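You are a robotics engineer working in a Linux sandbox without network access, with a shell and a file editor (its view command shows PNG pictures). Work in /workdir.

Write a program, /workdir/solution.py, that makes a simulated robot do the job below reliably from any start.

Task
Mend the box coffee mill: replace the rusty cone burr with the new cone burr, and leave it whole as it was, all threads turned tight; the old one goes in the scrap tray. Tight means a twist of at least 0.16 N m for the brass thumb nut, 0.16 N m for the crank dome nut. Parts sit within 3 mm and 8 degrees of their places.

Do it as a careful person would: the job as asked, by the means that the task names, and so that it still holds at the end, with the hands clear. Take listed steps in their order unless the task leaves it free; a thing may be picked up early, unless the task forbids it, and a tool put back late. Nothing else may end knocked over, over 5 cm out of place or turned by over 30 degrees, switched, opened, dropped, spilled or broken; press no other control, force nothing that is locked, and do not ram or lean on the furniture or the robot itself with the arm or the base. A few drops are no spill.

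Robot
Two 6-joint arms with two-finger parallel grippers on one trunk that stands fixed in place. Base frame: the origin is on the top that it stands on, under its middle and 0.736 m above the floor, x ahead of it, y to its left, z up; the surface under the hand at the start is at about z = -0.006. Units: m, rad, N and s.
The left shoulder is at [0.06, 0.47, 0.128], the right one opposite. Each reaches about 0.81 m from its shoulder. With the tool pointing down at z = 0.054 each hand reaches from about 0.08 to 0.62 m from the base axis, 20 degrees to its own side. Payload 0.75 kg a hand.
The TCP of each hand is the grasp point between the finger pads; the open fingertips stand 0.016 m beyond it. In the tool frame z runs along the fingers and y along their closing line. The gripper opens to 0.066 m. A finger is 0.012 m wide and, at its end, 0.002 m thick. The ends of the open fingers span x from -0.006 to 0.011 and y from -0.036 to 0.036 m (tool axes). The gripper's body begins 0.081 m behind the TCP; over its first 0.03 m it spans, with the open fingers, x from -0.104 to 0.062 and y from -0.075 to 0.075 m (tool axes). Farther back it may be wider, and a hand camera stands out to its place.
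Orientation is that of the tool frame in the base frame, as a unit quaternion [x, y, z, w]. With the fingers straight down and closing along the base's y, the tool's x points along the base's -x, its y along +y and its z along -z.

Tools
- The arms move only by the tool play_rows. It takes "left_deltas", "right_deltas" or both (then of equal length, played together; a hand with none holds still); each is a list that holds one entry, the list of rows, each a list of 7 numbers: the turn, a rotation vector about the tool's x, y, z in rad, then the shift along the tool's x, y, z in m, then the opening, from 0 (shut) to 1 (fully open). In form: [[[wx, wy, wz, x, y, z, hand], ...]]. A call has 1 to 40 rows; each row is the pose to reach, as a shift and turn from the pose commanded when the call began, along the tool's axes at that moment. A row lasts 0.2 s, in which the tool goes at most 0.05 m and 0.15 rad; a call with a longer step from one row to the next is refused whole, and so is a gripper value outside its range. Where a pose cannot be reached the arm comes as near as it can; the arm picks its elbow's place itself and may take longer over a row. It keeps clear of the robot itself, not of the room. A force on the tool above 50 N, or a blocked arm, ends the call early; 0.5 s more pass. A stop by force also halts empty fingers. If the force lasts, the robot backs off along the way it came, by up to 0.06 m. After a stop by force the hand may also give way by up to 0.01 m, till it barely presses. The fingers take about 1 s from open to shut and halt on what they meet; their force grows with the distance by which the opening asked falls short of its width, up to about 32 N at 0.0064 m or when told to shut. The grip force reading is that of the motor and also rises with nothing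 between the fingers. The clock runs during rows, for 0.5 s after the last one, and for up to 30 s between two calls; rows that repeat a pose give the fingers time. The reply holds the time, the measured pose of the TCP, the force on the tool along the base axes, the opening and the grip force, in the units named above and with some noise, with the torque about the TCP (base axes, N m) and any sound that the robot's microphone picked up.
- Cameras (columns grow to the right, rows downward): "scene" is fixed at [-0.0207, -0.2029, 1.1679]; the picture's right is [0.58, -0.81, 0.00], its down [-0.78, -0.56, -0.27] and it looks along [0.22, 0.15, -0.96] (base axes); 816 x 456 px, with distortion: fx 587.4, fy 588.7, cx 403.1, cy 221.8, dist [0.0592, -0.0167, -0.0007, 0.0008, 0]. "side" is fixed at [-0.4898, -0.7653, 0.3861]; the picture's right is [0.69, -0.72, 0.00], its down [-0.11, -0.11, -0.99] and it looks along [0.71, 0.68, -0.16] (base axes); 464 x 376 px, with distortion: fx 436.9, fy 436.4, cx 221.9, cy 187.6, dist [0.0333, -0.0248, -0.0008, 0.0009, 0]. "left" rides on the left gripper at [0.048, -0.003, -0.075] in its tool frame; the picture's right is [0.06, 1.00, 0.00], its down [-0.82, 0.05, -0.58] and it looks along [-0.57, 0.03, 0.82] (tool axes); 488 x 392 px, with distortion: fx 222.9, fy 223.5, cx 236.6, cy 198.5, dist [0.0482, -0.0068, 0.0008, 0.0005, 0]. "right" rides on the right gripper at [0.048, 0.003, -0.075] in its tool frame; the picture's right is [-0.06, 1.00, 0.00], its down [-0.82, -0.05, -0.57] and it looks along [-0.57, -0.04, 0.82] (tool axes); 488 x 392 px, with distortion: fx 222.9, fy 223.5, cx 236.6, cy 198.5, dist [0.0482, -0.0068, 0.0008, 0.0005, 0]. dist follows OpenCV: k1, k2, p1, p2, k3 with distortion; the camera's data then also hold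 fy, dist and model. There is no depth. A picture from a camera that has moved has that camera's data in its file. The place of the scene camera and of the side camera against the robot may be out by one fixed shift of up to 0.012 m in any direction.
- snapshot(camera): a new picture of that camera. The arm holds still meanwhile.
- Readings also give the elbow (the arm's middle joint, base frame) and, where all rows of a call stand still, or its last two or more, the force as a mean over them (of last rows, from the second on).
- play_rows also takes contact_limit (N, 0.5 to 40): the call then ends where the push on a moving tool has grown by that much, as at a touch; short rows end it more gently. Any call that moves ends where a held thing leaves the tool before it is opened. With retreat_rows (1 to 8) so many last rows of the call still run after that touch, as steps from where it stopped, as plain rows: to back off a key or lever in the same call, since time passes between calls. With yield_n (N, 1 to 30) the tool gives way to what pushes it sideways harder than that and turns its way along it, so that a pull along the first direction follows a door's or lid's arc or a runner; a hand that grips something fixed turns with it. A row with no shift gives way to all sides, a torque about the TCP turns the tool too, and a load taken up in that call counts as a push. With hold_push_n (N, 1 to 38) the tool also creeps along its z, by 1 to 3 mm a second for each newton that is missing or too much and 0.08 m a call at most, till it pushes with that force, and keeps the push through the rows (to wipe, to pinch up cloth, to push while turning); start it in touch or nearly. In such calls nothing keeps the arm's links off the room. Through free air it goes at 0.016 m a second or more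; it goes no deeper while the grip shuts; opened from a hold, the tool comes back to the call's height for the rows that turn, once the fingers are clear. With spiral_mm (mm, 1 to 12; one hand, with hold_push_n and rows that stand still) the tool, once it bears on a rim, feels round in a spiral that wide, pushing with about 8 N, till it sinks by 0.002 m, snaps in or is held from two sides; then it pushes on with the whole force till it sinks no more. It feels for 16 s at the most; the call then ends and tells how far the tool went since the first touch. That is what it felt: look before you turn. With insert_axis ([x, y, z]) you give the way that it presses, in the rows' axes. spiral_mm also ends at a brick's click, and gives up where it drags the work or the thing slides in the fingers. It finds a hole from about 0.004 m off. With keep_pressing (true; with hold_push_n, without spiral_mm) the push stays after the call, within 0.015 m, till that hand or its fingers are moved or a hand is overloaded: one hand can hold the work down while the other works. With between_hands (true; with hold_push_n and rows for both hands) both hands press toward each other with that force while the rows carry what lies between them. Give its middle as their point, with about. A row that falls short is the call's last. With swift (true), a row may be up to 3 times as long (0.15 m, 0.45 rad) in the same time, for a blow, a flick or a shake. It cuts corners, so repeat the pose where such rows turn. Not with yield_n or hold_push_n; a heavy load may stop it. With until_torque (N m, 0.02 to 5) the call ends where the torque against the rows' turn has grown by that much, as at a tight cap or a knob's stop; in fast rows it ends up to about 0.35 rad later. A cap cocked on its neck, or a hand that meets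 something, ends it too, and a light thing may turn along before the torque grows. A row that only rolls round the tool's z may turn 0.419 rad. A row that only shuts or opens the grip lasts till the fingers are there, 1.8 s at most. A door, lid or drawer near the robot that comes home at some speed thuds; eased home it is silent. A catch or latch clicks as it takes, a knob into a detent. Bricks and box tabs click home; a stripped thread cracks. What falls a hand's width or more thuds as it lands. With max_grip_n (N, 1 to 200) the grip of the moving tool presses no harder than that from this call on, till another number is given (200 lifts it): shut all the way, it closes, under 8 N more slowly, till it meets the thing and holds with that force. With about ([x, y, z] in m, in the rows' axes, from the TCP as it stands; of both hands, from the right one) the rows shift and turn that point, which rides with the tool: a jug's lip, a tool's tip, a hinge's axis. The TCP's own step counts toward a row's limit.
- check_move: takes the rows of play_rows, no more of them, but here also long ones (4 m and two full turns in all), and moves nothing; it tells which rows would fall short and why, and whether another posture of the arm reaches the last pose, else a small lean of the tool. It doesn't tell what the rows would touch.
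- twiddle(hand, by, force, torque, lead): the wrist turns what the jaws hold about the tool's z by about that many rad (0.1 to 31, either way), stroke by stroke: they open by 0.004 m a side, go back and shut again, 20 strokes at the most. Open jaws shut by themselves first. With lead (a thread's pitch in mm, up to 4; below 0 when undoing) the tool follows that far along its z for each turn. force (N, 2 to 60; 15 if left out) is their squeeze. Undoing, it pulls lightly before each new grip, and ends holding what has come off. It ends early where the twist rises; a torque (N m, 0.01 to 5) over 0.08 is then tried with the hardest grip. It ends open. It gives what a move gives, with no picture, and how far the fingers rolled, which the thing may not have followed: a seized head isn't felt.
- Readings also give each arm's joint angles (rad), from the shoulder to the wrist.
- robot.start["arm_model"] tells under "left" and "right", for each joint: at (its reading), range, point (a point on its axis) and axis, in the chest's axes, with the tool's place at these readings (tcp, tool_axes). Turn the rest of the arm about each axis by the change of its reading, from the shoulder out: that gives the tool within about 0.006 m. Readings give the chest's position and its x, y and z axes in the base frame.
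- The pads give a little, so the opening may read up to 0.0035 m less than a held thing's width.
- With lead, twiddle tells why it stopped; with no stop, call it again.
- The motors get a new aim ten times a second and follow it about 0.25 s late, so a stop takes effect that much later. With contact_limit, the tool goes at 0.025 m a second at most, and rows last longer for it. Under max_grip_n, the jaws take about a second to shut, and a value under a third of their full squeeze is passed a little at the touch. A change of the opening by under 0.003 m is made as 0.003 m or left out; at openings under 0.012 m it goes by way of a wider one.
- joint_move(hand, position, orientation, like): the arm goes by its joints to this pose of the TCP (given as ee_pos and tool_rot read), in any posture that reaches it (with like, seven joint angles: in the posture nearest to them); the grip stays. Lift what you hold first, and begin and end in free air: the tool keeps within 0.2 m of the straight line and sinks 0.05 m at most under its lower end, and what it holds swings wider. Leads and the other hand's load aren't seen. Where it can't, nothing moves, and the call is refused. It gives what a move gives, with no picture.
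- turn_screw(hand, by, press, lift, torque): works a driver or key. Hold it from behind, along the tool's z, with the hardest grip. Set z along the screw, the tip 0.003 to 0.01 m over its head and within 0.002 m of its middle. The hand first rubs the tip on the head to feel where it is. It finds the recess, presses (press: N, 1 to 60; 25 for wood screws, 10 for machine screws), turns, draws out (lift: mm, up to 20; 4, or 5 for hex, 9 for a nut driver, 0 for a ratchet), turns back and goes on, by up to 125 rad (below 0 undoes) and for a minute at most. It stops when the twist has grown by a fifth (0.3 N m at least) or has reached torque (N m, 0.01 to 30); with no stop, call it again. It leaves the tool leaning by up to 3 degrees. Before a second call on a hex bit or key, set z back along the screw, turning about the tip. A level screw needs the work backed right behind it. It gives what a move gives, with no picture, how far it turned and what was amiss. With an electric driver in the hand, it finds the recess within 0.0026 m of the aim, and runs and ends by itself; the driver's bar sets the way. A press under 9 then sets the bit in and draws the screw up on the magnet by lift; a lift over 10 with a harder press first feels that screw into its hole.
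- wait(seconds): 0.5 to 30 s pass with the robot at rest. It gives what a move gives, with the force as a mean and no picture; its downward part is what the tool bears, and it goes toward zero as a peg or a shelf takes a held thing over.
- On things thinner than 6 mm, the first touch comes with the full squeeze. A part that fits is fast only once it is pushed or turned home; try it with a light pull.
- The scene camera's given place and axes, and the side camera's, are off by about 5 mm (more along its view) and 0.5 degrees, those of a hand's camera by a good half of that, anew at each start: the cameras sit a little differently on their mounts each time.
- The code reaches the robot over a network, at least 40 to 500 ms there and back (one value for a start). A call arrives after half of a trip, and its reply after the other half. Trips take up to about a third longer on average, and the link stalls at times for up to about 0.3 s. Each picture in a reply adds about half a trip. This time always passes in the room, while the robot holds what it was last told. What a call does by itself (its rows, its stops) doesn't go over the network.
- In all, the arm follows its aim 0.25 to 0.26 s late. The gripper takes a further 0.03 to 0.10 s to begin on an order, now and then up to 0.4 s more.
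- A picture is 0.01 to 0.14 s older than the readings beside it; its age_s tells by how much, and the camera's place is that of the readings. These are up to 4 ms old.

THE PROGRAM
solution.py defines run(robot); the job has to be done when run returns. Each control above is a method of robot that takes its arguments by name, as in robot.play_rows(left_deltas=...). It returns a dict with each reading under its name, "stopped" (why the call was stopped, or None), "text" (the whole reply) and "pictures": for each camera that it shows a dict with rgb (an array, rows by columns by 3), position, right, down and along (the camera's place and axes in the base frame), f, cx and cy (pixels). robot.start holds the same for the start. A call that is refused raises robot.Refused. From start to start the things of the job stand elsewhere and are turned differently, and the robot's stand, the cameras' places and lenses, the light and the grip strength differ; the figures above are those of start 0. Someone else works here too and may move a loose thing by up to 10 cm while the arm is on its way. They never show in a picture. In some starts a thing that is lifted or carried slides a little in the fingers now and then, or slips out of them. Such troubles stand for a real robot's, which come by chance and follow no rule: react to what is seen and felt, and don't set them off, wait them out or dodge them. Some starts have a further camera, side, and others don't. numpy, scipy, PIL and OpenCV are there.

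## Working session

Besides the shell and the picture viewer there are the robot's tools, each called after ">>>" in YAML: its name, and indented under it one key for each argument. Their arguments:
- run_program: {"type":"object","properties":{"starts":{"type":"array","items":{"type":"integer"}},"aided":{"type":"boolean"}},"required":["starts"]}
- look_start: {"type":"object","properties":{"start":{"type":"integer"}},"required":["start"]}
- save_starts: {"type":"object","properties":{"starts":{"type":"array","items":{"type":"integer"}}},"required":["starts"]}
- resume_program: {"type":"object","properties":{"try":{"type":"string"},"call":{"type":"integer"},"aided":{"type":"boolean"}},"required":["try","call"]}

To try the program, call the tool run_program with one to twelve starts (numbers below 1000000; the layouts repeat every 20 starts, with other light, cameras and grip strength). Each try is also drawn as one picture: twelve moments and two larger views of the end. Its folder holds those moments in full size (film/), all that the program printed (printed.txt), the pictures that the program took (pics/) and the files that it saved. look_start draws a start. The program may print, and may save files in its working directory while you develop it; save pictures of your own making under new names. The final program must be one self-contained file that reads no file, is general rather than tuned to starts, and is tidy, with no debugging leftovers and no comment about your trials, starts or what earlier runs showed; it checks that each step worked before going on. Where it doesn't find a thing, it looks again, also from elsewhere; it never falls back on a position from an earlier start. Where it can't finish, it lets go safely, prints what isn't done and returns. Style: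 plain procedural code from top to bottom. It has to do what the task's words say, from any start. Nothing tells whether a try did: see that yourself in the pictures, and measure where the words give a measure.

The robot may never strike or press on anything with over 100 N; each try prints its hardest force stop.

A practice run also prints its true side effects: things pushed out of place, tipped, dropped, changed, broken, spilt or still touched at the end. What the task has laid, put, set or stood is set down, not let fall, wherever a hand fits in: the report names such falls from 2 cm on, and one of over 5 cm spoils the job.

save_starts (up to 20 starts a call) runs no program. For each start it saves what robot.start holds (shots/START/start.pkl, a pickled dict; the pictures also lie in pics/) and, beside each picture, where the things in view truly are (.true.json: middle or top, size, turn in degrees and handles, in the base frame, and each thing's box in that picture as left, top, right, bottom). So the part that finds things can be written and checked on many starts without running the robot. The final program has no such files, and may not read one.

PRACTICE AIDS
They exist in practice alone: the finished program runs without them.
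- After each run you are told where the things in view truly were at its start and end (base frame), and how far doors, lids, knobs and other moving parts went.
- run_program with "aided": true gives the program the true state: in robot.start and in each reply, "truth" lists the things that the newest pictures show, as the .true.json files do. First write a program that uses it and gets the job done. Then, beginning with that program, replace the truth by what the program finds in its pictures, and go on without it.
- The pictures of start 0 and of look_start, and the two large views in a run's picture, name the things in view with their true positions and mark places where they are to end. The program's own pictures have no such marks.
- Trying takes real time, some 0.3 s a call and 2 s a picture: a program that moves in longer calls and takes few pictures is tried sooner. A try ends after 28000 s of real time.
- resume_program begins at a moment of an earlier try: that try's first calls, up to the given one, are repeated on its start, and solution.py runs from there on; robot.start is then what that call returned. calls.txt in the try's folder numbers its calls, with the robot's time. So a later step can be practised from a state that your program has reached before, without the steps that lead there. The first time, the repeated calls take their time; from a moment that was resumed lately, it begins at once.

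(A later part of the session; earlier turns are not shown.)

```bash
cd /workdir; cat src/00_head.py src/10_pose.py src/20_model.py src/30_fit.py
```

```text
"""Replace the rusty cone burr of a box coffee mill.

The mill is taken apart from the top down, its parts are stood on free spots of
the table, the burrs are swapped, and the mill is built up again.

The arms' readings are a few millimetres and degrees out, so all aiming is done
by sight: the outlines of simple solid models are fitted to the pictures, and
one Kalman filter keeps the poses of the parts, the size of the mill and the
errors of the arms and cameras.
"""
from types import SimpleNamespace

import cv2
import numpy as np
from scipy.spatial.transform import Rotation

MM = 0.001
DEG = np.pi / 180
HANDS = ("left", "right")
FULL_OPENING = 0.066
TIP = 0.016  # the fingertips stand this far beyond the TCP


class Trouble(Exception):
    """A step did not work out."""


class Lost(Trouble):
    """A thing is nowhere to be seen."""


# ---------------------------------------------------------------- poses

def pose(place=(0, 0, 0), turn=(0, 0, 0)):
    T = np.eye(4)
    T[:3, :3] = cv2.Rodrigues(np.array(turn, float))[0]
    T[:3, 3] = place
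    return T


def upright(place, yaw=0.0):
    return pose(place, (0, 0, yaw))


def raised(T, height):
    return pose((0, 0, height)) @ T


def inv(T):
    out = np.eye(4)
    out[:3, :3] = T[:3, :3].T
    out[:3, 3] = -T[:3, :3].T @ T[:3, 3]
    return out


def twist(T):
    """A pose as six numbers: rotation vector, then shift."""
    return np.r_[Rotation.from_matrix(T[:3, :3]).as_rotvec(), T[:3, 3]]


def untwist(six):
    return pose(six[3:], six[:3])


def apply(T, points):
    return np.asarray(points) @ T[:3, :3].T + T[:3, 3]


def adjoint(T):
    """Carries a small twist from the frame T into the frame that T is given in."""
    R = T[:3, :3]
    return np.block([[R, np.zeros((3, 3))], [np.cross(T[:3, 3], R.T).T, R]])


def from_axes(axes, place):
    return pose(place, Rotation.from_matrix(np.array(axes).T).as_rotvec())


def wrap(angle):
    return (angle + np.pi) % (2 * np.pi) - np.pi


def yaw_of(T):
    return np.arctan2(T[1, 0], T[0, 0])


def tilt_of(T):
    return np.arccos(np.clip(T[2, 2], -1, 1))


def tipped(T, tilt):
    """The pose with another tilt toward the same side."""
    side = np.arctan2(T[1, 2], T[0, 2])
    return pose(T[:3, 3], (tilt - tilt_of(T)) * np.array([-np.sin(side), np.cos(side), 0])) @ pose(-T[:3, 3]) @ T


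def pointing_down(place, heading, ahead=0.0, aside=0.0):
    """A tool pose whose camera faces the heading; the fingers lean ahead and to the left."""
    lean = pose(turn=(0, -ahead, 0)) @ pose(turn=(aside, 0, 0))
    return upright(place, heading) @ lean @ np.diag([-1.0, 1, -1, 1])


def lean_of(tool):
    return np.pi - tilt_of(tool)


def heading_of(tool):
    return np.arctan2(-tool[0, 1], tool[1, 1])


# ---------------------------------------------------------------- shapes
# In millimetres, for a mill 150 mm wide; the true size is measured. A part's
# frame lies on its bore at its lowest point.

ROOM, WOOD, RED, BRASS, IRON, STEEL, BEECH, RUST, BLUE, MIRROR = range(10)

# Mean and spread of (red - green, green - blue, log brightness) for each stuff.
TONES = np.array([
    [[-.03, -.03, 5.9], [.06, .06, .6]],
    [[.10, .02, 5.2], [.06, .05, .6]],
    [[.36, -.01, 5.1], [.14, .05, .6]],
    [[.09, .25, 5.7], [.07, .10, .6]],
    [[.00, -.02, 4.9], [.04, .04, .6]],
    [[-.01, -.03, 5.7], [.06, .06, .7]],
    [[.09, .08, 6.0], [.05, .05, .5]],
    [[.17, .06, 5.1], [.08, .06, .6]],
    [[-.12, -.16, 5.3], [.06, .07, .6]],
    [[.03, .02, 5.5], [.15, .15, 1.]]])


def lathe(stuff, profile, at=(0, 0)):
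    """An upright solid of revolution from (radius, height) pairs."""
    profile = np.array(profile, float)
    radius, heights = profile[:, 0].max(), profile[:, 1]
    return dict(stuff=stuff, profile=profile, frame=pose((*at, 0)),
                low=np.array([-radius, -radius, heights.min() - 0.01]),
                high=np.array([radius, radius, heights.max() + 0.01]))


def block(stuff, low, high, rounding=0.0):
    return dict(stuff=stuff, frame=np.eye(4), rounding=rounding,
                low=np.array(low, float), high=np.array(high, float))


def tray_shape(x, y):
    """An open tray, from half its length and half its width."""
    walls = [((-x, -y), (3.4 - x, y)), ((x - 3.4, -y), (x, y)), ((-x, -y), (x, 3.4 - y)), ((-x, y - 3.4), (x, y))]
    return [block(BLUE, (1 - x, 1 - y, 0), (x - 1, y - 1, 3.5))] + [block(BLUE, (*a, 0), (*b, 27.5)) for a, b in walls]


STUD = 75 / 2 ** 0.5
CONE = [(0, 0), (15.4, 0), (15, 7), (11, 20), (11, 30), (10.4, 31), (0, 31)]
THUMB_NUT = [lathe(MIRROR, [(3.3, 0), (8, 0), (8, 4.7), (12.55, 4.7), (12.55, 13)]),
             lathe(BRASS, [(12.55, 13), (11.6, 14), (3.3, 14), (3.3, 0)])]
SHAPES = {
    "mill": [block(WOOD, (-75, -75, 78), (75, 75, 92), 5),
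             block(WOOD, (-75, -75, 0), (75, 75, 14), 5),
             block(WOOD, (-62, -62, 10), (62, 62, 82), 1),
             lathe(IRON, [(33.2, 92), (33.2, 96), (0, 96)]),
             block(STEEL, (-6, -6, 96), (6, 6, 165)),
             block(STEEL, (-4, -4, 165), (4, 4, 176)),
             lathe(STEEL, [(2.9, 176), (2.9, 188.2), (0, 188.2)]),
             lathe(STEEL, [(2.9, 92), (2.9, 133.7), (0, 133.7)], (STUD, -STUD)),
             lathe(STEEL, [(2.9, 92), (2.9, 133.7), (0, 133.7)], (-STUD, STUD))],
    "rusty burr": [lathe(RUST, CONE)],
    "new burr": [lathe(MIRROR, CONE)],
    "ring burr": [lathe(STEEL, [(17, 0), (26, 0), (25.6, 22), (11.8, 22), (17, 0.1)])],
    "hopper": [lathe(RED, [(16, 26), (24.2, 26), (24.2, 31.7), (20.8, 31.7), (33.8, 47.5), (39, 65.7),
                           (35.8, 65.7), (31, 47.5), (16.4, 31)]),
               block(RED, (22, -8, 26), (75, 8, 29.5)),
               block(RED, (-75, -8, 26), (-22, 8, 29.5)),
               lathe(RED, [(0, 0.4), (9.4, 0.4), (9.4, 30), (0, 30)], (75, 0)),
               lathe(RED, [(0, 0.4), (9.4, 0.4), (9.4, 30), (0, 30)], (-75, 0))],
    "near thumb nut": THUMB_NUT,
    "far thumb nut": THUMB_NUT,
    "crank": [lathe(IRON, [(0, 0), (11, 0), (11, 12), (0, 12)]),
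              block(IRON, (8, -6, 0), (97, 6, 7.5)),
              lathe(BEECH, [(5.5, 7.5), (12.4, 27.7), (10, 35), (5, 39), (0, 39)], (90, 0))],
    "dome nut": [lathe(MIRROR, [(0, 0), (8.3, 0), (8.3, 3.5), (12.65, 3.5), (12.65, 12), (0, 18.5)])],
    "tray": tray_shape(54, 42),
}

# Where each part belongs, in the mill's frame (the drawer faces its -x).
SEATS = {
    "rusty burr": upright((0, 0, 0.096)),
    "new burr": upright((0, 0, 0.096)),
    "ring burr": upright((0, 0, 0.096)),
    "hopper": upright((0, 0, 0.092), -45 * DEG),
    "near thumb nut": upright((-STUD * MM, STUD * MM, 0.122)),
    "far thumb nut": upright((STUD * MM, -STUD * MM, 0.122)),
    "crank": upright((0, 0, 0.166), np.pi),
    "dome nut": upright((0, 0, 0.178)),
}

NUTS = ("dome nut", "near thumb nut", "far thumb nut")
ROUND = (*NUTS, "rusty burr", "new burr", "ring burr")  # their turn does not show, so none is looked for

# How a part may lie after a fall: its tilt about x in degrees, and the height of its frame.
TUMBLED = {
    "rusty burr": [(102, 16)],
    "new burr": [(102, 16)],
    "ring burr": [(90, 26), (180, 22)],
    "hopper": [(60, 8)],
    "near thumb nut": [(90, 12.3), (180, 14)],
    "far thumb nut": [(90, 12.3), (180, 14)],
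    "crank": [(76, 10.7), (-76, 10.7)],
    "dome nut": [(90, 12.3), (170, 18.5)],
}

# A finger's outline as its camera sees it (tool axes; y from the pad), from
# the outer knuckle over the tip to the root of the pad.
FINGER = np.array([(24, 70, -42), (23, 27, -40), (19, 25, -37), (8.42, 1.38, 16), (8.2, 0.1, 16),
                   (-1.3, -0.1, 16), (-21.63, 5.59, -40), (-32.5, 8.6, -70)]) * MM

# Balls that cover the fingers, the rail, the cameras and the wrist: centre in
# tool axes, radius, and the side whose finger carries the ball.
HAND_BALLS = np.array([(3, 2, 10, 5, 1), (3, -2, 10, 5, -1), (1, 7, -14, 10, 1), (1, -7, -14, 10, -1),
                       (0, 15, -42, 20, 1), (0, -15, -42, 20, -1), (0, 48, -100, 34, 0), (0, -48, -100, 34, 0),
                       (-76, 0, -108, 34, 0), (45, 0, -90, 22, 0), (0, 0, -150, 42, 0)]) * (MM, MM, MM, MM, 1)


# ---------------------------------------------------------------- fitting outlines to a picture

def to_pixels(pic, xy):
    k1, k2, p1, p2, k3 = pic.get("dist", np.zeros(5))
    x, y = xy[..., 0], xy[..., 1]
    r2 = np.minimum(x * x + y * y, 3.0)
    gain = 1 + r2 * (k1 + r2 * (k2 + r2 * k3))
    u = x * gain + 2 * p1 * x * y + p2 * (r2 + 2 * x * x)
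    v = y * gain + 2 * p2 * x * y + p1 * (r2 + 2 * y * y)
    return np.stack([pic["f"] * u + pic["cx"], pic.get("fy", pic["f"]) * v + pic["cy"]], -1)


def project(pic, points):
    """Pixels of points given in the camera's frame."""
    return to_pixels(pic, points[..., :2] / np.maximum(points[..., 2:], 1e-3))


def placed(shape, T, scale):
    """Each solid of a shape with its maps to and from the frame that T is given in."""
    maps = [T @ np.diag([scale * MM] * 3 + [1]) @ solid["frame"] for solid in shape]
    return [(solid, out, np.linalg.inv(out)) for solid, out in zip(shape, maps)]


def hit_lathe(profile, eye, rays):
    (r0, z0), (r1, z1) = profile[:-1].T, profile[1:].T
    flat = z1 == z0
    flare = np.where(flat, 0, (r1 - r0) / (z1 - z0))
    r_eye, dz = r0 + flare * (eye[2] - z0), rays[:, 2:]
    a = (rays[:, :2] ** 2).sum(1)[:, None] - (flare * dz) ** 2
    b = (rays[:, :2] @ eye[:2])[:, None] - r_eye * flare * dz
    root = np.sqrt(b * b - a * (eye[:2] @ eye[:2] - r_eye ** 2))
    t = (z0 - eye[2]) / dz
    r = np.hypot(eye[0] + t * rays[:, :1], eye[1] + t * rays[:, 1:2])
    depth = np.where(flat & ((r - r0) * (r - r1) <= 0) & (t > 0), t, np.inf)
    for t in ((-b - root) / a, (-b + root) / a):
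        z = eye[2] + t * dz
        depth = np.minimum(depth, np.where(~flat & ((z - z0) * (z - z1) <= 0) & (t > 0), t, np.inf))
    return depth.min(1)


def hit_block(solid, eye, rays, depth):
    rounding = solid["rounding"]
    if not rounding:
        return depth
    for _ in range(12):
        at = eye + depth[:, None] * rays
        core = np.clip(at, solid["low"] + rounding, solid["high"] - rounding)
        gap = np.linalg.norm(at - core, axis=1) - rounding
        depth = depth + gap / np.linalg.norm(rays, axis=1)
    return np.where(gap < 0.1, depth, np.inf)


def cast(solids, xy):
    """Depth and stuff of what each of the camera's rays meets first."""
    view = np.c_[xy, np.ones(len(xy))]
    depth, stuff = np.full(len(xy), 9.0), np.full(len(xy), ROOM)
    with np.errstate(all="ignore"):
        for solid, _, back in solids:
            eye, rays = back[:3, 3], view @ back[:3, :3].T
            a, b = (solid["low"] - eye) / rays, (solid["high"] - eye) / rays
            enter, leave = np.minimum(a, b).max(1), np.maximum(a, b).min(1)
            some = np.flatnonzero((enter < leave) & (leave > 0) & (enter < depth))
            if not len(some):
                continue
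            if "profile" in solid:
                t = hit_lathe(solid["profile"], eye, rays[some])
            else:
                t = hit_block(solid, eye, rays[some], enter[some])
            nearer = t < depth[some]
            depth[some[nearer]], stuff[some[nearer]] = t[nearer], solid["stuff"]
    return depth, stuff


def along_line(a, b, step):
    """Rows of (point, tangent) along a straight edge."""
    length = np.linalg.norm(b - a)
    count = int(length / step + 0.5)
    share = (np.arange(count) + 0.5) / max(count, 1)
    return np.c_[a + np.outer(share, b - a), np.tile((b - a) / length, (count, 1))]


def lathe_outline(profile, eye, step):
    rows = []
    for r, z in profile[profile[:, 0] > 0]:
        angle = np.linspace(0, 2 * np.pi, int(2 * np.pi * r / step) + 3, endpoint=False)
        c, s = np.cos(angle), np.sin(angle)
        rows.append(np.c_[r * c, r * s, z + 0 * c, -s, c, 0 * c])
    for (r0, z0), (r1, z1) in zip(profile[:-1], profile[1:]):
        if z1 > z0:
            graze = (r0 + (r1 - r0) / (z1 - z0) * (eye[2] - z0)) / max(np.hypot(*eye[:2]), 1e-6)
            for side in (1, -1) if abs(graze) < 1 else ():
                angle = np.arctan2(eye[1], eye[0]) + side * np.arccos(graze)
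                c, s = np.cos(angle), np.sin(angle)
                rows.append(along_line(np.array([r0 * c, r0 * s, z0]), np.array([r1 * c, r1 * s, z1]), step))
    return np.vstack(rows)


def block_outline(solid, eye, step):
    rows, rounding = [np.zeros((0, 6))], solid["rounding"]
    ends = np.array([solid["low"] + rounding, solid["high"] - rounding])
    for j, k in ((1, 2), (2, 0), (0, 1)):
        for side_j, side_k in ((0, 0), (0, 1), (1, 0), (1, 1)):
            edge = ends.copy()
            edge[:, j], edge[:, k] = ends[side_j, j], ends[side_k, k]
            if rounding:
                sight = eye - edge[0]
                normal = np.array([-sight[k], sight[j]]) / np.hypot(sight[j], sight[k])
                normal *= np.sign(normal[0] * (side_j - 0.5))
                if normal[1] * (side_k - 0.5) <= 0:
                    continue
                edge[:, [j, k]] += rounding * normal
            rows.append(along_line(edge[0], edge[1], step))
    return np.vstack(rows)


def visible_edges(pic, solids, others):
    """Points on the edges that should show, their normals in the picture and the stuff on either side."""
    points, tangents = [], []
    for solid, out, back in solids:
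        eye = back[:3, 3]
        step = pic["spacing"] * np.linalg.norm(eye - (solid["low"] + solid["high"]) / 2) / pic["f"]
        rows = lathe_outline(solid["profile"], eye, step) if "profile" in solid else block_outline(solid, eye, step)
        points.append(apply(out, rows[:, :3]))
        tangents.append(rows[:, 3:] @ out[:3, :3].T)
    points, tangents = np.vstack(points), np.vstack(tangents)
    uv = np.round(project(pic, points)).astype(int)
    shown = (points[:, 2] > 0.02) & (uv > 2).all(1) & (uv < np.array(pic["hidden"].shape[::-1]) - 3).all(1)
    shown[shown] = pic["hidden"][uv[shown, 1], uv[shown, 0]] == 0
    points, normals = points[shown], normals_in_picture(points[shown], tangents[shown])
    beside = points[:, :2] / points[:, 2:] + np.array([-2.2, -0.4, 0.4, 2.2])[:, None, None] * normals / pic["f"]
    depth, stuff = (x.reshape(4, -1) for x in cast(solids + others, beside.reshape(-1, 2)))
    behind = depth[1:3] / points[:, 2] - 1
    shown = (behind.max(0) > -0.008) & (np.abs(behind).min(0) < 0.048)
    shown &= (stuff[0] == stuff[1]) & (stuff[2] == stuff[3])
    weight = np.where(stuff[1] != stuff[2], 1.0, np.where(np.abs(behind[0] - behind[1]) > 0.03, 0.5, 0.35))
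    return dict(points=points[shown], normals=normals[shown], sides=stuff[1:3, shown], weight=weight[shown])


def normals_in_picture(points, tangents):
    run = tangents[:, :2] - points[:, :2] / points[:, 2:] * tangents[:, 2:]
    return np.c_[run[:, 1], -run[:, 0]] / (np.linalg.norm(run, axis=1)[:, None] + 1e-12)


def tones(rgb):
    total = np.maximum(rgb.sum(-1), 0) + 24
    return np.stack([(rgb[..., 0] - rgb[..., 1]) / total, (rgb[..., 1] - rgb[..., 2]) / total, np.log(total)], -1)


def likeness(tone, stuff):
    """How well tones (0 to 1) suit a stuff."""
    misfit = (((tone - TONES[stuff, 0]) / TONES[stuff, 1]) ** 2).sum(-1)
    return np.exp(-0.5 * np.maximum(misfit - 3, 0))


def probe(pic, edges, reach):
    """Offsets (pixels) and strengths of the steps in colour across each edge, in half-pixel columns."""
    points, normals, (minus, plus) = edges["points"], edges["normals"], edges["sides"][:, :, None]
    offsets = np.arange(-2 * reach - 4, 2 * reach + 5) * 0.5
    colour = 0
    for aside in (-1.2, 1.2, 0):
        shift = offsets[None, :, None] * normals[:, None] + aside * (normals[:, ::-1] * (-1, 1))[:, None]
        uv = to_pixels(pic, (points[:, :2] / points[:, 2:])[:, None] + shift / pic["f"]).astype(np.float32)
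        colour = colour + cv2.remap(pic["soft"], uv, None, cv2.INTER_CUBIC, borderMode=cv2.BORDER_REPLICATE) / 3
    free = cv2.remap(pic["hidden"], uv, None, cv2.INTER_NEAREST, borderValue=1)[:, 4:-4] == 0
    tone = tones(colour)
    suits = free * likeness(tone[:, :-8], minus) * likeness(tone[:, 8:], plus)
    change = TONES[plus, 0] - TONES[minus, 0]
    way = change / (TONES[plus, 1] ** 2 + TONES[minus, 1] ** 2)
    due, got = (way * change).sum(2), (way * (tone[:, 8:] - tone[:, :-8])).sum(2)
    suits *= np.where(due > 1, np.clip(got / (0.4 * due + 1e-9), 0, 1), 1)
    steepness = np.linalg.norm(colour[:, 5:-3] - colour[:, 3:-5], axis=2)
    a, b, c = steepness[:, :-2], steepness[:, 1:-1], steepness[:, 2:]
    peak = (b > a) & (b >= c)
    above_grain = np.maximum(b - 1.5, 0)
    return (offsets[5:-5] + peak * 0.25 * (a - c) / np.minimum(a - 2 * b + c, -1e-6),
            peak * suits[:, 1:-1] * above_grain / (above_grain + pic["faint"]))


def search(strength, weight, slopes, spread, prior, so_far, blur):
    """A coarse random search for the small twist that puts most edges on steps in colour."""
    rng = np.random.default_rng(0)
    some = rng.permutation(len(slopes))[:350]
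    strength, weight, slopes = strength[some].astype(np.float32), weight[some], slopes[some]
    best = np.zeros((1, 6))
    while True:
        table = cv2.GaussianBlur(strength, (int(blur * 6) * 2 + 1, 1), 2 * blur) * 5 * blur
        table = np.minimum(table, 0.8) * weight[:, None] / weight.sum()
        table[:, [0, -1]] = 0
        tries = np.repeat(best, 1500 // len(best), 0)
        tries = np.vstack([best, tries + rng.multivariate_normal(np.zeros(6), spread, len(tries))])
        columns = np.clip(np.round(2 * tries @ slopes.T).astype(int) + table.shape[1] // 2, 0, table.shape[1] - 1)
        merit = table[np.arange(len(table)), columns].sum(1)
        merit -= 0.003 * ((tries + so_far) @ prior * (tries + so_far)).sum(1)
        best = tries[np.argsort(-merit)[:30]]
        if blur <= 1.2:
            return best[0]
        spread, blur = 0.5 * np.cov(best.T) + 0.03 * spread, max(0.6 * blur, 1.2)


def fit(pic, edges_at, guess, spread):
    """Fits a body's pose in the camera's frame. Gives the twist from the guess, its
    information matrix and the share of the outline that was found."""
    prior, T, reach = np.linalg.inv(spread), guess, None
    for turn in range(4):
        edges = edges_at(T)
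        points, normals, weight = edges["points"], edges["normals"], edges["weight"]
        if weight.sum() < 8:
            return np.zeros(6), np.zeros((6, 6)), 0.0
        pull = np.c_[normals, -(normals * points[:, :2]).sum(1) / points[:, 2]] * pic["f"] / points[:, 2:] @ T[:3, :3]
        slopes = np.c_[np.cross(apply(inv(T), points), pull), pull]
        last = reach == 4
        if reach is None:
            reach = int(np.clip(3 * np.percentile(np.sqrt((slopes @ spread * slopes).sum(1)), 90), 4, 60))
        else:
            reach = max(4, reach // 4)
        offsets, strength = probe(pic, edges, reach)
        so_far, step = twist(inv(guess) @ T), np.zeros(6)
        if reach > 4:
            step = search(strength, weight, slopes, spread * 0.06 ** turn, prior, so_far, reach / 5)
        for slack in (2, 1.5, 1, 0.8, 0.7, 0.7):
            misses = offsets - (slopes @ step)[:, None]
            chosen = np.arange(len(points)), (strength * np.exp(-0.5 * (misses / (1.5 * slack)) ** 2)).argmax(1)
            found = weight * strength[chosen] * np.exp(-0.5 * (misses[chosen] / slack) ** 2)
            info = slopes.T @ (slopes * found[:, None])
            step = step + np.linalg.solve(info + prior, slopes.T @ (found * misses[chosen]) - prior @ (so_far + step))
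        T = T @ untwist(step)
        if last:
            break
    pic.setdefault("marks", []).append((apply(T @ inv(T @ inv(untwist(step))), points), found / weight))  #DEV
    return twist(inv(guess) @ T), info, found.sum() / weight.sum()
```

```bash
cd /workdir; cat src/40_state.py src/50_move.py
```

```text
# ---------------------------------------------------------------- the arms' geometry

STRAIGHTEST_ELBOW = 0.5
JOINT_MARGINS = [(0.1, 0.05, 0.25, 0.1, 0.05, 0.1), (-0.1, -0.05, -0.1, -0.1, -0.02, -0.1)]


def make_arm(start, hand):
    model, chest = start["arm_model"][hand], np.round(start["chest position"], 3)
    used = [i for i, axis in enumerate(model["axis"]) if np.linalg.norm(axis) > 0.5]
    arm = SimpleNamespace(used=used, opening=1.0, strain=np.zeros(6), holds=None)
    arm.zero, arm.range = np.array(model["at"])[used], np.array(model["range"])[used]
    arm.points, arm.axes = np.array(model["point"])[used] + chest, np.array(model["axis"])[used]
    arm.axes /= np.linalg.norm(arm.axes, axis=1)[:, None]
    arm.home = from_axes(model["tool_axes"], model["tcp"] + chest)
    arm.q, arm.width = arm.zero.copy(), start[hand + "_gripper_width"]
    arm.wrist = apply(inv(arm.home), arm.points[4])
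    stretched = forward(arm, np.array([0, 0, STRAIGHTEST_ELBOW, 0, 0, 0]))[2]
    arm.span = np.linalg.norm(stretched[4] - stretched[1])
    return arm


def forward(arm, q):
    """The tool's pose, its Jacobian (tool axes) and the joints' places."""
    T, axes, points = np.eye(4), [], []
    for axis, point, angle in zip(arm.axes, arm.points, q - arm.zero):
        axes.append(T[:3, :3] @ axis)
        points.append(apply(T, point))
        joint = pose(turn=axis * angle)
        joint[:3, 3] = point - joint[:3, :3] @ point
        T = T @ joint
    T, axes, points = T @ arm.home, np.array(axes), np.array(points)
    return T, np.c_[axes @ T[:3, :3], np.cross(axes, T[:3, 3] - points) @ T[:3, :3]].T, points


def inverse(arm, T, q):
    """Joint angles near q for a tool pose, and whether the arm can take them."""
    for _ in range(20):
        now, slopes, _ = forward(arm, q)
        miss = twist(inv(now) @ T)
        if np.abs(miss).max() < 1e-5:
            break
        step = np.linalg.solve(slopes.T @ slopes + 1e-6 * np.eye(6), slopes.T @ miss)
        q = q + step * min(1, 0.5 / np.abs(step).max())
    low, high = arm.range.T + JOINT_MARGINS
    return q, np.abs(miss).max() < 1e-4 and ((low < q) & (q < high)).all()


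def camera_pose(pic):
    return from_axes([pic["right"], pic["down"], pic["along"]], pic["position"])


# ---------------------------------------------------------------- what is known, and how well

def make_world(robot):
    """Every frame has a parent, a pose in that parent and six rows of the covariance."""
    w = SimpleNamespace(robot=robot, parent={}, local={}, seated=set(SEATS) - {"new burr"},
                        shapes=dict(SHAPES), scale=1.0, tried=[], views=[], last_seen={})
    w.arms = {hand: make_arm(robot.start, hand) for hand in HANDS}
    w.errors = {hand + kind: np.zeros(6) for hand in HANDS for kind in (" joints", " slack")}
    names = ["scale", "table", "scene camera", "left camera", "right camera", *SHAPES, *w.errors]
    w.rows = {name: slice(6 * i, 6 * i + 6) for i, name in enumerate(names)}
    w.cov = np.zeros((6 * len(names),) * 2)
    loosen(w, "scale", [0.04, 0, 0, 0, 0, 0])
    attach(w, "table", None, pose((0, 0, -0.004)), doubt(0, 0, 0, 5))
    for part in w.seated:
        w.parent[part], w.local[part] = "mill", SEATS[part]
    attach(w, "scene camera", None, camera_pose(robot.start["pictures"]["scene"]), doubt(0.5, 0.5, 7, 10))
    for hand, arm in w.arms.items():
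        loosen(w, hand + " joints", np.array([1.5, 0.7, 0.7, 3, 2, 3]) * DEG)
        seen_from = camera_pose(robot.start["pictures"][hand])
        arm.mount = inv(arm.home) @ seen_from
        attach(w, hand + " camera", hand, seen_from, doubt(0.3, 0.3, 3, 3))
    return w


def imagined(w):
    """A copy to try a guess on."""
    return SimpleNamespace(**dict(vars(w), parent=dict(w.parent), local=dict(w.local), seated=set(w.seated),
                                  errors=dict(w.errors), cov=w.cov.copy()))


def doubt(tilt, yaw, across, height):
    """Standard deviations of a pose, from degrees and millimetres."""
    return np.array([tilt * DEG, tilt * DEG, yaw * DEG, across * MM, across * MM, height * MM])


def loosen(w, name, sigmas):
    """Adds doubt along a frame's own axes or, for a thing on the table, along the table's."""
    axes = np.kron(np.eye(2), w.local[name][:3, :3]) if w.parent.get(name) == "table" else np.eye(6)
    axes[:, 2] *= name not in ROUND
    w.cov[w.rows[name], w.rows[name]] += axes.T @ np.diag(np.square(sigmas)) @ axes


def forget(w, name):
    w.cov[w.rows[name], :] = w.cov[:, w.rows[name]] = 0


def attach(w, name, parent, T, sigmas):
    """From now on the frame rides with the parent; T is its pose in the base frame."""
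    local = inv(where(w, parent)) @ T
    if parent == "mill":
        local[:3, 3] /= w.scale
    w.parent[name], w.local[name] = parent, local
    w.seated.discard(name)
    forget(w, name)
    loosen(w, name, sigmas)


def true_joints(w, hand):
    return w.arms[hand].q + w.errors[hand + " joints"] + w.errors[hand + " slack"]


def sized(w, T):
    return pose(T[:3, 3] * (w.scale - 1)) @ T


def where(w, name):
    """The best guess of a frame's true pose in the base frame."""
    if name is None:
        return np.eye(4)
    if name in HANDS:
        return forward(w.arms[name], true_joints(w, name))[0]
    parent = w.parent[name]
    return where(w, parent) @ (sized(w, w.local[name]) if parent == "mill" else w.local[name])


def seat_of(w, part):
    return where(w, "mill") @ sized(w, SEATS[part])


def located(w):
    """The things whose places are known."""
    return [name for name in SHAPES if w.parent.get(name) in (*HANDS, *w.parent)]


def sensitivity(w, name, camera):
    """How the pose of a frame, seen from a camera, changes with each row of the state."""
    slopes, back = np.zeros((6, len(w.cov))), inv(where(w, name))
    for frame, sign in ((name, 1), (camera, -1)):
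        while frame is not None:
            carry = sign * adjoint(back @ where(w, frame))
            if frame in HANDS:
                carry = carry @ forward(w.arms[frame], true_joints(w, frame))[1]
                slopes[:, w.rows[frame + " joints"]] += carry
                slopes[:, w.rows[frame + " slack"]] += carry
                break
            slopes[:, w.rows[frame]] += carry
            frame = w.parent[frame]
    if name not in HANDS:
        origin = where(w, "mill" if w.parent[name] == "mill" else name)[:3, 3]
        slopes[3:, w.rows["scale"].start] = back[:3, :3] @ (where(w, camera)[:3, 3] - origin)
    return slopes


def learn(w, slopes, spread, step, info):
    """The Kalman update for one fitted pose."""
    gain = w.cov @ slopes.T
    change = gain @ np.linalg.solve(spread, step)
    w.cov -= gain @ info @ np.linalg.inv(np.eye(6) + spread @ info) @ gain.T
    w.cov = (w.cov + w.cov.T) / 2
    w.scale *= 1 + change[w.rows["scale"].start]
    for name in w.local:
        w.local[name] = w.local[name] @ untwist(change[w.rows[name]])
    for name in w.errors:
        w.errors[name] = w.errors[name] + change[w.rows[name]]


# ---------------------------------------------------------------- looking

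def finger_outlines(w, hand):
    return [(FINGER + (0, w.arms[hand].width / 2, 0)) * (1, side, 1) for side in (-1, 1)]


def hand_balls(tool, opening):
    """Balls (centre, radius) that stand for the gripper."""
    centres = HAND_BALLS[:, :3] + np.outer(HAND_BALLS[:, 4], (0, opening / 2, 0))
    return np.c_[apply(tool, centres), HAND_BALLS[:, 3]]


def prepare(w, camera, pic):
    pic = dict(pic, camera=camera + " camera", hidden=np.zeros(pic["rgb"].shape[:2], np.uint8))
    pic["soft"] = cv2.GaussianBlur(pic["rgb"].astype(np.float32), (0, 0), 0.7)
    pic["spacing"] = 3.0 if camera in HANDS else 1.5  # pixels between the points of an outline
    pic["faint"] = 4  # the step in colour that counts as half an edge
    if camera in HANDS:
        arm = w.arms[camera]
        arm.q = inverse(arm, camera_pose(pic) @ inv(arm.mount), arm.q)[0]
        for outline in finger_outlines(w, camera):
            uv = project(pic, apply(inv(w.local[pic["camera"]]), outline))
            uv = np.vstack([uv, (uv[-1, 0], 2000), (uv[0, 0], 2000)])
            cv2.fillPoly(pic["hidden"], [np.round(uv).astype(np.int32)], 1)
        pic["hidden"] = cv2.dilate(pic["hidden"], np.ones((7, 7), np.uint8))
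    else:
        for hand, arm in w.arms.items():
            tool, _, joints = forward(arm, true_joints(w, hand))
            balls = np.vstack([np.c_[np.linspace(a, b, 9), [0.06] * 9] for a, b in zip(joints, joints[1:])]
                              + [hand_balls(tool, arm.width) + (0, 0, 0, 0.012)])
            centres = apply(inv(where(w, pic["camera"])), balls[:, :3])
            for (u, v), radius in zip(project(pic, centres), pic["f"] * balls[:, 3] / centres[:, 2]):
                cv2.circle(pic["hidden"], (int(u), int(v)), int(radius), 1, -1)
    return pic


def snapshot(w, camera):
    return prepare(w, camera, w.robot.snapshot(camera=camera)["pictures"][camera])


def match(w, pic, name):
    """Fits one body (the mill with all that is seated on it) without believing it yet."""
    to_camera = inv(where(w, pic["camera"]))
    group = [name] + (sorted(w.seated) if name == "mill" else [])
    members = [(w.shapes[part], inv(where(w, name)) @ where(w, part)) for part in group]
    others = [solid for part in located(w) if part not in group
              for solid in placed(w.shapes[part], to_camera @ where(w, part), w.scale)]

    def edges_at(T):
        return visible_edges(pic, [s for shape, at in members for s in placed(shape, T @ at, w.scale)], others)

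    slopes = sensitivity(w, name, pic["camera"])
    spread = slopes @ w.cov @ slopes.T + np.diag(doubt(0.15, 0.1, 0.15, 0.25) ** 2)
    step, info, share = fit(pic, edges_at, to_camera @ where(w, name), spread)
    return SimpleNamespace(update=(slopes, spread, step, info), share=share)


def track(w, pic, name, creep, jump, least=0.22):
    """Measures a body that has most likely stayed within creep, but may have jumped."""
    fits = []
    for sigmas in (creep, jump):
        guess = imagined(w)
        loosen(guess, name, sigmas)
        fits.append(match(guess, pic, name))
    jumped = fits[1].share > max(fits[0].share + 0.08, 0.28)
    found = fits[int(jumped)]
    if found.share >= least:
        loosen(w, name, jump if jumped else creep)
        learn(w, *found.update)
    _tracked(w, pic, name, fits, jumped, found.share >= least)  #DEV
    return found.share >= least


def calibrate_camera(w, hand):
    """Finds how the hand's camera sits from the outlines of its fingers."""
    pic = snapshot(w, hand)
    pic["hidden"][:] = 0
    rows = []
    for side, outline in zip((1, -1), finger_outlines(w, hand)):
        for i in (2, 4, 5):
            rows.append(along_line(outline[i], outline[i + 1], 1.2 * MM)[1:-1] * (1, 1, 1, side, side, side))
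    rows = np.vstack(rows)

    def edges_at(T):
        points = apply(T, rows[:, :3])
        return dict(points=points, normals=normals_in_picture(points, rows[:, 3:] @ T[:3, :3].T),
                    sides=np.repeat([[IRON], [ROOM]], len(rows), 1), weight=np.ones(len(rows)))

    slopes = sensitivity(w, hand, pic["camera"])
    spread = slopes @ w.cov @ slopes.T + np.diag(doubt(0.1, 0.1, 0.15, 0.15) ** 2)
    step, info, share = fit(pic, edges_at, inv(w.local[pic["camera"]]), spread)
    if share > 0.4:
        learn(w, slopes, spread, step, info)
    return share > 0.4


# ---------------------------------------------------------------- moving

JOINT_SLACK = np.array([0.06, 0.06, 0.08, 0.15, 0.2, 0.15]) * DEG
BEARING = 1.6  # the shoulder's lead, in dead bands, with which the hand sinks 3 mm or bears down with 2 N
ASLANT = 27 * DEG  # fingers that lean more than this lean a lot
REST = {"left": pointing_down((0.24, 0.44, 0.32), 0), "right": pointing_down((0.24, -0.44, 0.32), 0)}


def take_readings(w, reply):
    for hand, arm in w.arms.items():
        T = pose(reply[hand + "_ee_pos"], Rotation.from_quat(reply[hand + "_tool_rot"]).as_rotvec())
        q = inverse(arm, T, np.array(reply[hand + "_joint angles"])[arm.used])[0]
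        kept = np.exp(-np.abs(q - arm.q).max() / 0.3)
        rows = w.rows[hand + " slack"]
        w.errors[hand + " slack"] *= kept
        w.cov[rows, :] *= kept
        w.cov[:, rows] *= kept
        loosen(w, hand + " slack", JOINT_SLACK * np.sqrt(1 - kept ** 2))
        arm.q, arm.width = q, reply[hand + "_gripper_width"]


def dead_band(arm, q):
    """How far each joint's command has to lead before it overcomes the friction."""
    reach = np.hypot(*(forward(arm, q)[0][:2, 3] - arm.points[0, :2]))
    return np.array([2.5, 26 * reach, 6.5, 3, 3.5, 2.5]) * 1e-3


def commanded(arm, q, strain):
    """The pose to command for the joints to rest at q; strain is each joint's lead, in dead bands."""
    return forward(arm, q + dead_band(arm, q) * (strain - (0, 1, 1.4, 0, 0, 0)))[0]


def felt_strain(arm, force):
    """The shoulder's and the elbow's strain, from the force that their motors' torque shows at the wrist."""
    T, slopes, _ = forward(arm, arm.q)
    force = T[:3, :3].T @ force
    torque = -slopes.T @ np.r_[np.cross(arm.wrist, force), force]
    return (0.007 * torque / dead_band(arm, arm.q))[1:3] + (0.35, 0.1)


def send(w, hand, rows, **options):
    """Plays rows; tells whether a stop that was asked for ended them."""
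    arm = w.arms[hand]
    aim = forward(arm, arm.q)[0] @ untwist(rows[-1][:6])
    reply = w.robot.play_rows(**{hand + "_deltas": [np.array(rows).tolist()]}, **options)
    take_readings(w, reply)
    arm.twist, arm.push = -where(w, hand)[:3, 2] @ reply[hand + "_ft_torque"], reply[hand + "_ft_force"][2]
    felt = felt_strain(arm, reply[hand + "_ft_force"])
    margin = np.array([1, 2]) * (0 if reply["stopped"] or "hold_push_n" in options else 0.6 if arm.holds else 0.25)
    arm.strain[1:3] = np.clip(arm.strain[1:3], felt - margin, felt + margin)
    miss = twist(inv(aim) @ forward(arm, arm.q)[0])
    if "out of reach" in reply["text"] and np.linalg.norm(miss * (0.1, 0.1, 0.1, 1, 1, 1)) > 0.02:
        raise Trouble(f"the {hand} arm cannot get there")
    if arm.holds and arm.width < 0.4 * GRIPS[arm.holds].width:
        part, arm.holds = arm.holds, None
        attach(w, part, "table", where(w, part), np.zeros(6))
        raise Trouble(f"the {part} has slipped out of the fingers")
    if reply["stopped"] and not {"until_torque", "spiral_mm"} & set(options):
        raise Trouble(reply["stopped"])
    return bool(reply["stopped"])


def play(w, hand, joints, bearing=False):
    """Takes the arm through true joint angles, allowing for its errors and friction."""
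    arm, before, strain = w.arms[hand], true_joints(w, hand), np.zeros(6)
    error, aims = before - arm.q, [commanded(arm, arm.q, arm.strain)]
    for q in joints:
        strain, before = np.clip(strain + (q - before) / 0.004, -1, 1), q
        if bearing:
            strain[1] = BEARING
        read = np.r_[(q - error)[:5], np.clip((q - error)[5], *0.98 * arm.range[5])]
        aims += between(aims[-1], commanded(arm, read, strain), 0.048, 0.14)
    for first in range(0, len(aims) - 1, 40):
        arm.strain = strain.copy()
        send(w, hand, [[*twist(inv(aims[first]) @ T), arm.opening] for T in aims[first + 1:first + 41]])
    if bearing:
        sunk = (arm.q + error - before) / dead_band(arm, arm.q)
        arm.strain[1] = max(arm.strain[1] - sunk[1], 1)


def between(a, b, step=0.028, turn=0.1):
    """Poses along the straight way from a to b, without a."""
    spin, shift = twist(inv(a) @ b)[:3], b[:3, 3] - a[:3, 3]
    count = int(max(np.linalg.norm(shift) / step, np.linalg.norm(spin) / turn)) + 1
    return [pose(shift * i / count) @ a @ pose(turn=spin * i / count) for i in range(1, count + 1)]


def posture(arm, T, q=None):
    """Joint angles for a pose, and how far the fingers had to lean outward to get there."""
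    out = T[:2, 3] - arm.points[0, :2]
    bearing = np.arctan2(out[1], out[0])
    if q is None:
        sense = arm.axes[0, 2]
        q = np.array([sense * bearing, 0.2, 1.3, 0, 1.6, sense * wrap(bearing - heading_of(T))])
    tips = pose(apply(T, (0, 0, TIP)))
    for lean in np.array([0, 1, 2, 3, 4, 6, 8, 11, 14, 18, 22, 28, 35, 45]) * DEG:
        leant = tips @ pose(turn=lean * np.array([np.sin(bearing), -np.cos(bearing), 0])) @ inv(tips) @ T
        if np.linalg.norm(apply(leant, arm.wrist) - arm.points[1]) < arm.span:
            break
    q, possible = inverse(arm, leant, q)
    return q, lean if possible else np.inf


def joints_along(arm, q, poses):
    joints = [q]
    for T in poses:
        joints.append(posture(arm, T, joints[-1])[0])
    return joints[1:]


def move(w, hand, T, step=0.028):
    play(w, hand, joints_along(w.arms[hand], true_joints(w, hand), between(where(w, hand), T, step)))


def drawn_back(T, distance):
    """A tool pose drawn back upward or, if the fingers lean a lot, along them."""
    return raised(T, distance) if lean_of(T) < ASLANT else T @ pose((0, 0, -distance))


def way_up(arm, q, T, height):
    """Joint angles from a pose straight up to a height; fingers that lean a lot are straightened on the way."""
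    top = raised(tipped(T, max(tilt_of(T), np.pi - ASLANT)), max(height - T[2, 3], 0))
    return [q] + joints_along(arm, q, between(T, top))


def travel(w, hand, T):
    """Rises above the mill, swings over with the arm drawn in, and comes down to T."""
    other = HANDS[hand == "left"]
    if T is not REST[hand] and np.linalg.norm(where(w, other)[:2, 3] - REST[other][:2, 3]) > 0.08:
        travel(w, other, REST[other])
    arm, now = w.arms[hand], where(w, hand)
    hang = max(-end[2, :3] @ w.local[arm.holds][:3, 3] for end in (now, T)) if arm.holds else TIP
    height = (0.205 if w.parent.get("crank", "mill") == "mill" else 0.19) * w.scale + 0.015 + hang
    up, down = way_up(arm, true_joints(w, hand), now, height), way_up(arm, posture(arm, T)[0], T, height)
    change = down[-1] - up[-1]
    distance = np.linalg.norm(T[:2, 3] - now[:2, 3])
    share = np.linspace(0, 1, int(max(distance / 0.02, abs(change[5]) / 0.08)) + 2)[1:-1, None]
    across = up[-1] + change * (1 - np.cos(np.pi * share)) / 2
    drawn_in = (posture(arm, REST[hand])[0] - across) * (0, 1, 1, 1, 1, 0)
    play(w, hand, up[1:] + list(across + min(distance, 0.4) * np.sin(np.pi * share) * drawn_in) + down[::-1])


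def nudge(w, hand, T, point, level=1.5 * MM, bearing=False):
    """Brings a point (tool axes) to where it would be with the tool at T, if possible by the wrist alone."""
    q = true_joints(w, hand)
    now, slopes, _ = forward(w.arms[hand], q)
    carry = adjoint(pose(-apply(now, point)) @ now)
    slopes, miss = carry @ slopes, np.r_[(carry @ twist(inv(now) @ T))[:3], apply(T, point) - apply(now, point)]
    joints, aims = ([3, 4, 5], [2, 3, 4]) if abs(miss[5]) < level else ([1, 3, 4, 5], [2, 3, 4, 5])
    step = np.zeros(6)
    step[joints] = np.linalg.solve(slopes[np.ix_(aims, joints)], miss[aims])
    if bearing:
        play(w, hand, q + np.linspace(np.zeros(6), step, int(abs(step[5]) / 0.035) + 2), bearing=True)
    elif np.hypot(*(miss - slopes @ step)[:2]) > 1.2 * DEG or np.abs(step[:5]).max() > 0.05:
        play(w, hand, [posture(w.arms[hand], T, q)[0]])
    else:
        play(w, hand, [q + step])


def ease(w, hand):
    """Takes the strain off the joints."""
    if abs(w.arms[hand].strain[1]) > 0.7:
        play(w, hand, [true_joints(w, hand)])


def press(w, hand):
    """Leads the shoulder and the elbow so that the hand presses straight down with a few newtons, and stays so."""
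    arm = w.arms[hand]
    aim = commanded(arm, arm.q, arm.strain)
    arm.strain = np.r_[0, felt_strain(arm, (0, 0, 4.5)), 0, 0, 0]
    send(w, hand, [[*twist(inv(aim) @ commanded(arm, arm.q, arm.strain)), arm.opening]])


def in_place(w, hand, steps, **options):
    """Rolls the wrist and works the fingers, by (angle, opening) pairs, while the rest of the arm
    stands still. A positive angle is clockwise seen from above."""
    if w.arms[hand].opening > 0:
        ease(w, hand)
    w.arms[hand].opening = steps[-1][1] / FULL_OPENING
    return send(w, hand, [[0, 0, angle, 0, 0, 0, width / FULL_OPENING] for angle, width in steps], **options)


def grip(w, hand, width):
    in_place(w, hand, [(0, width)] * 2)
    return w.arms[hand].width
```

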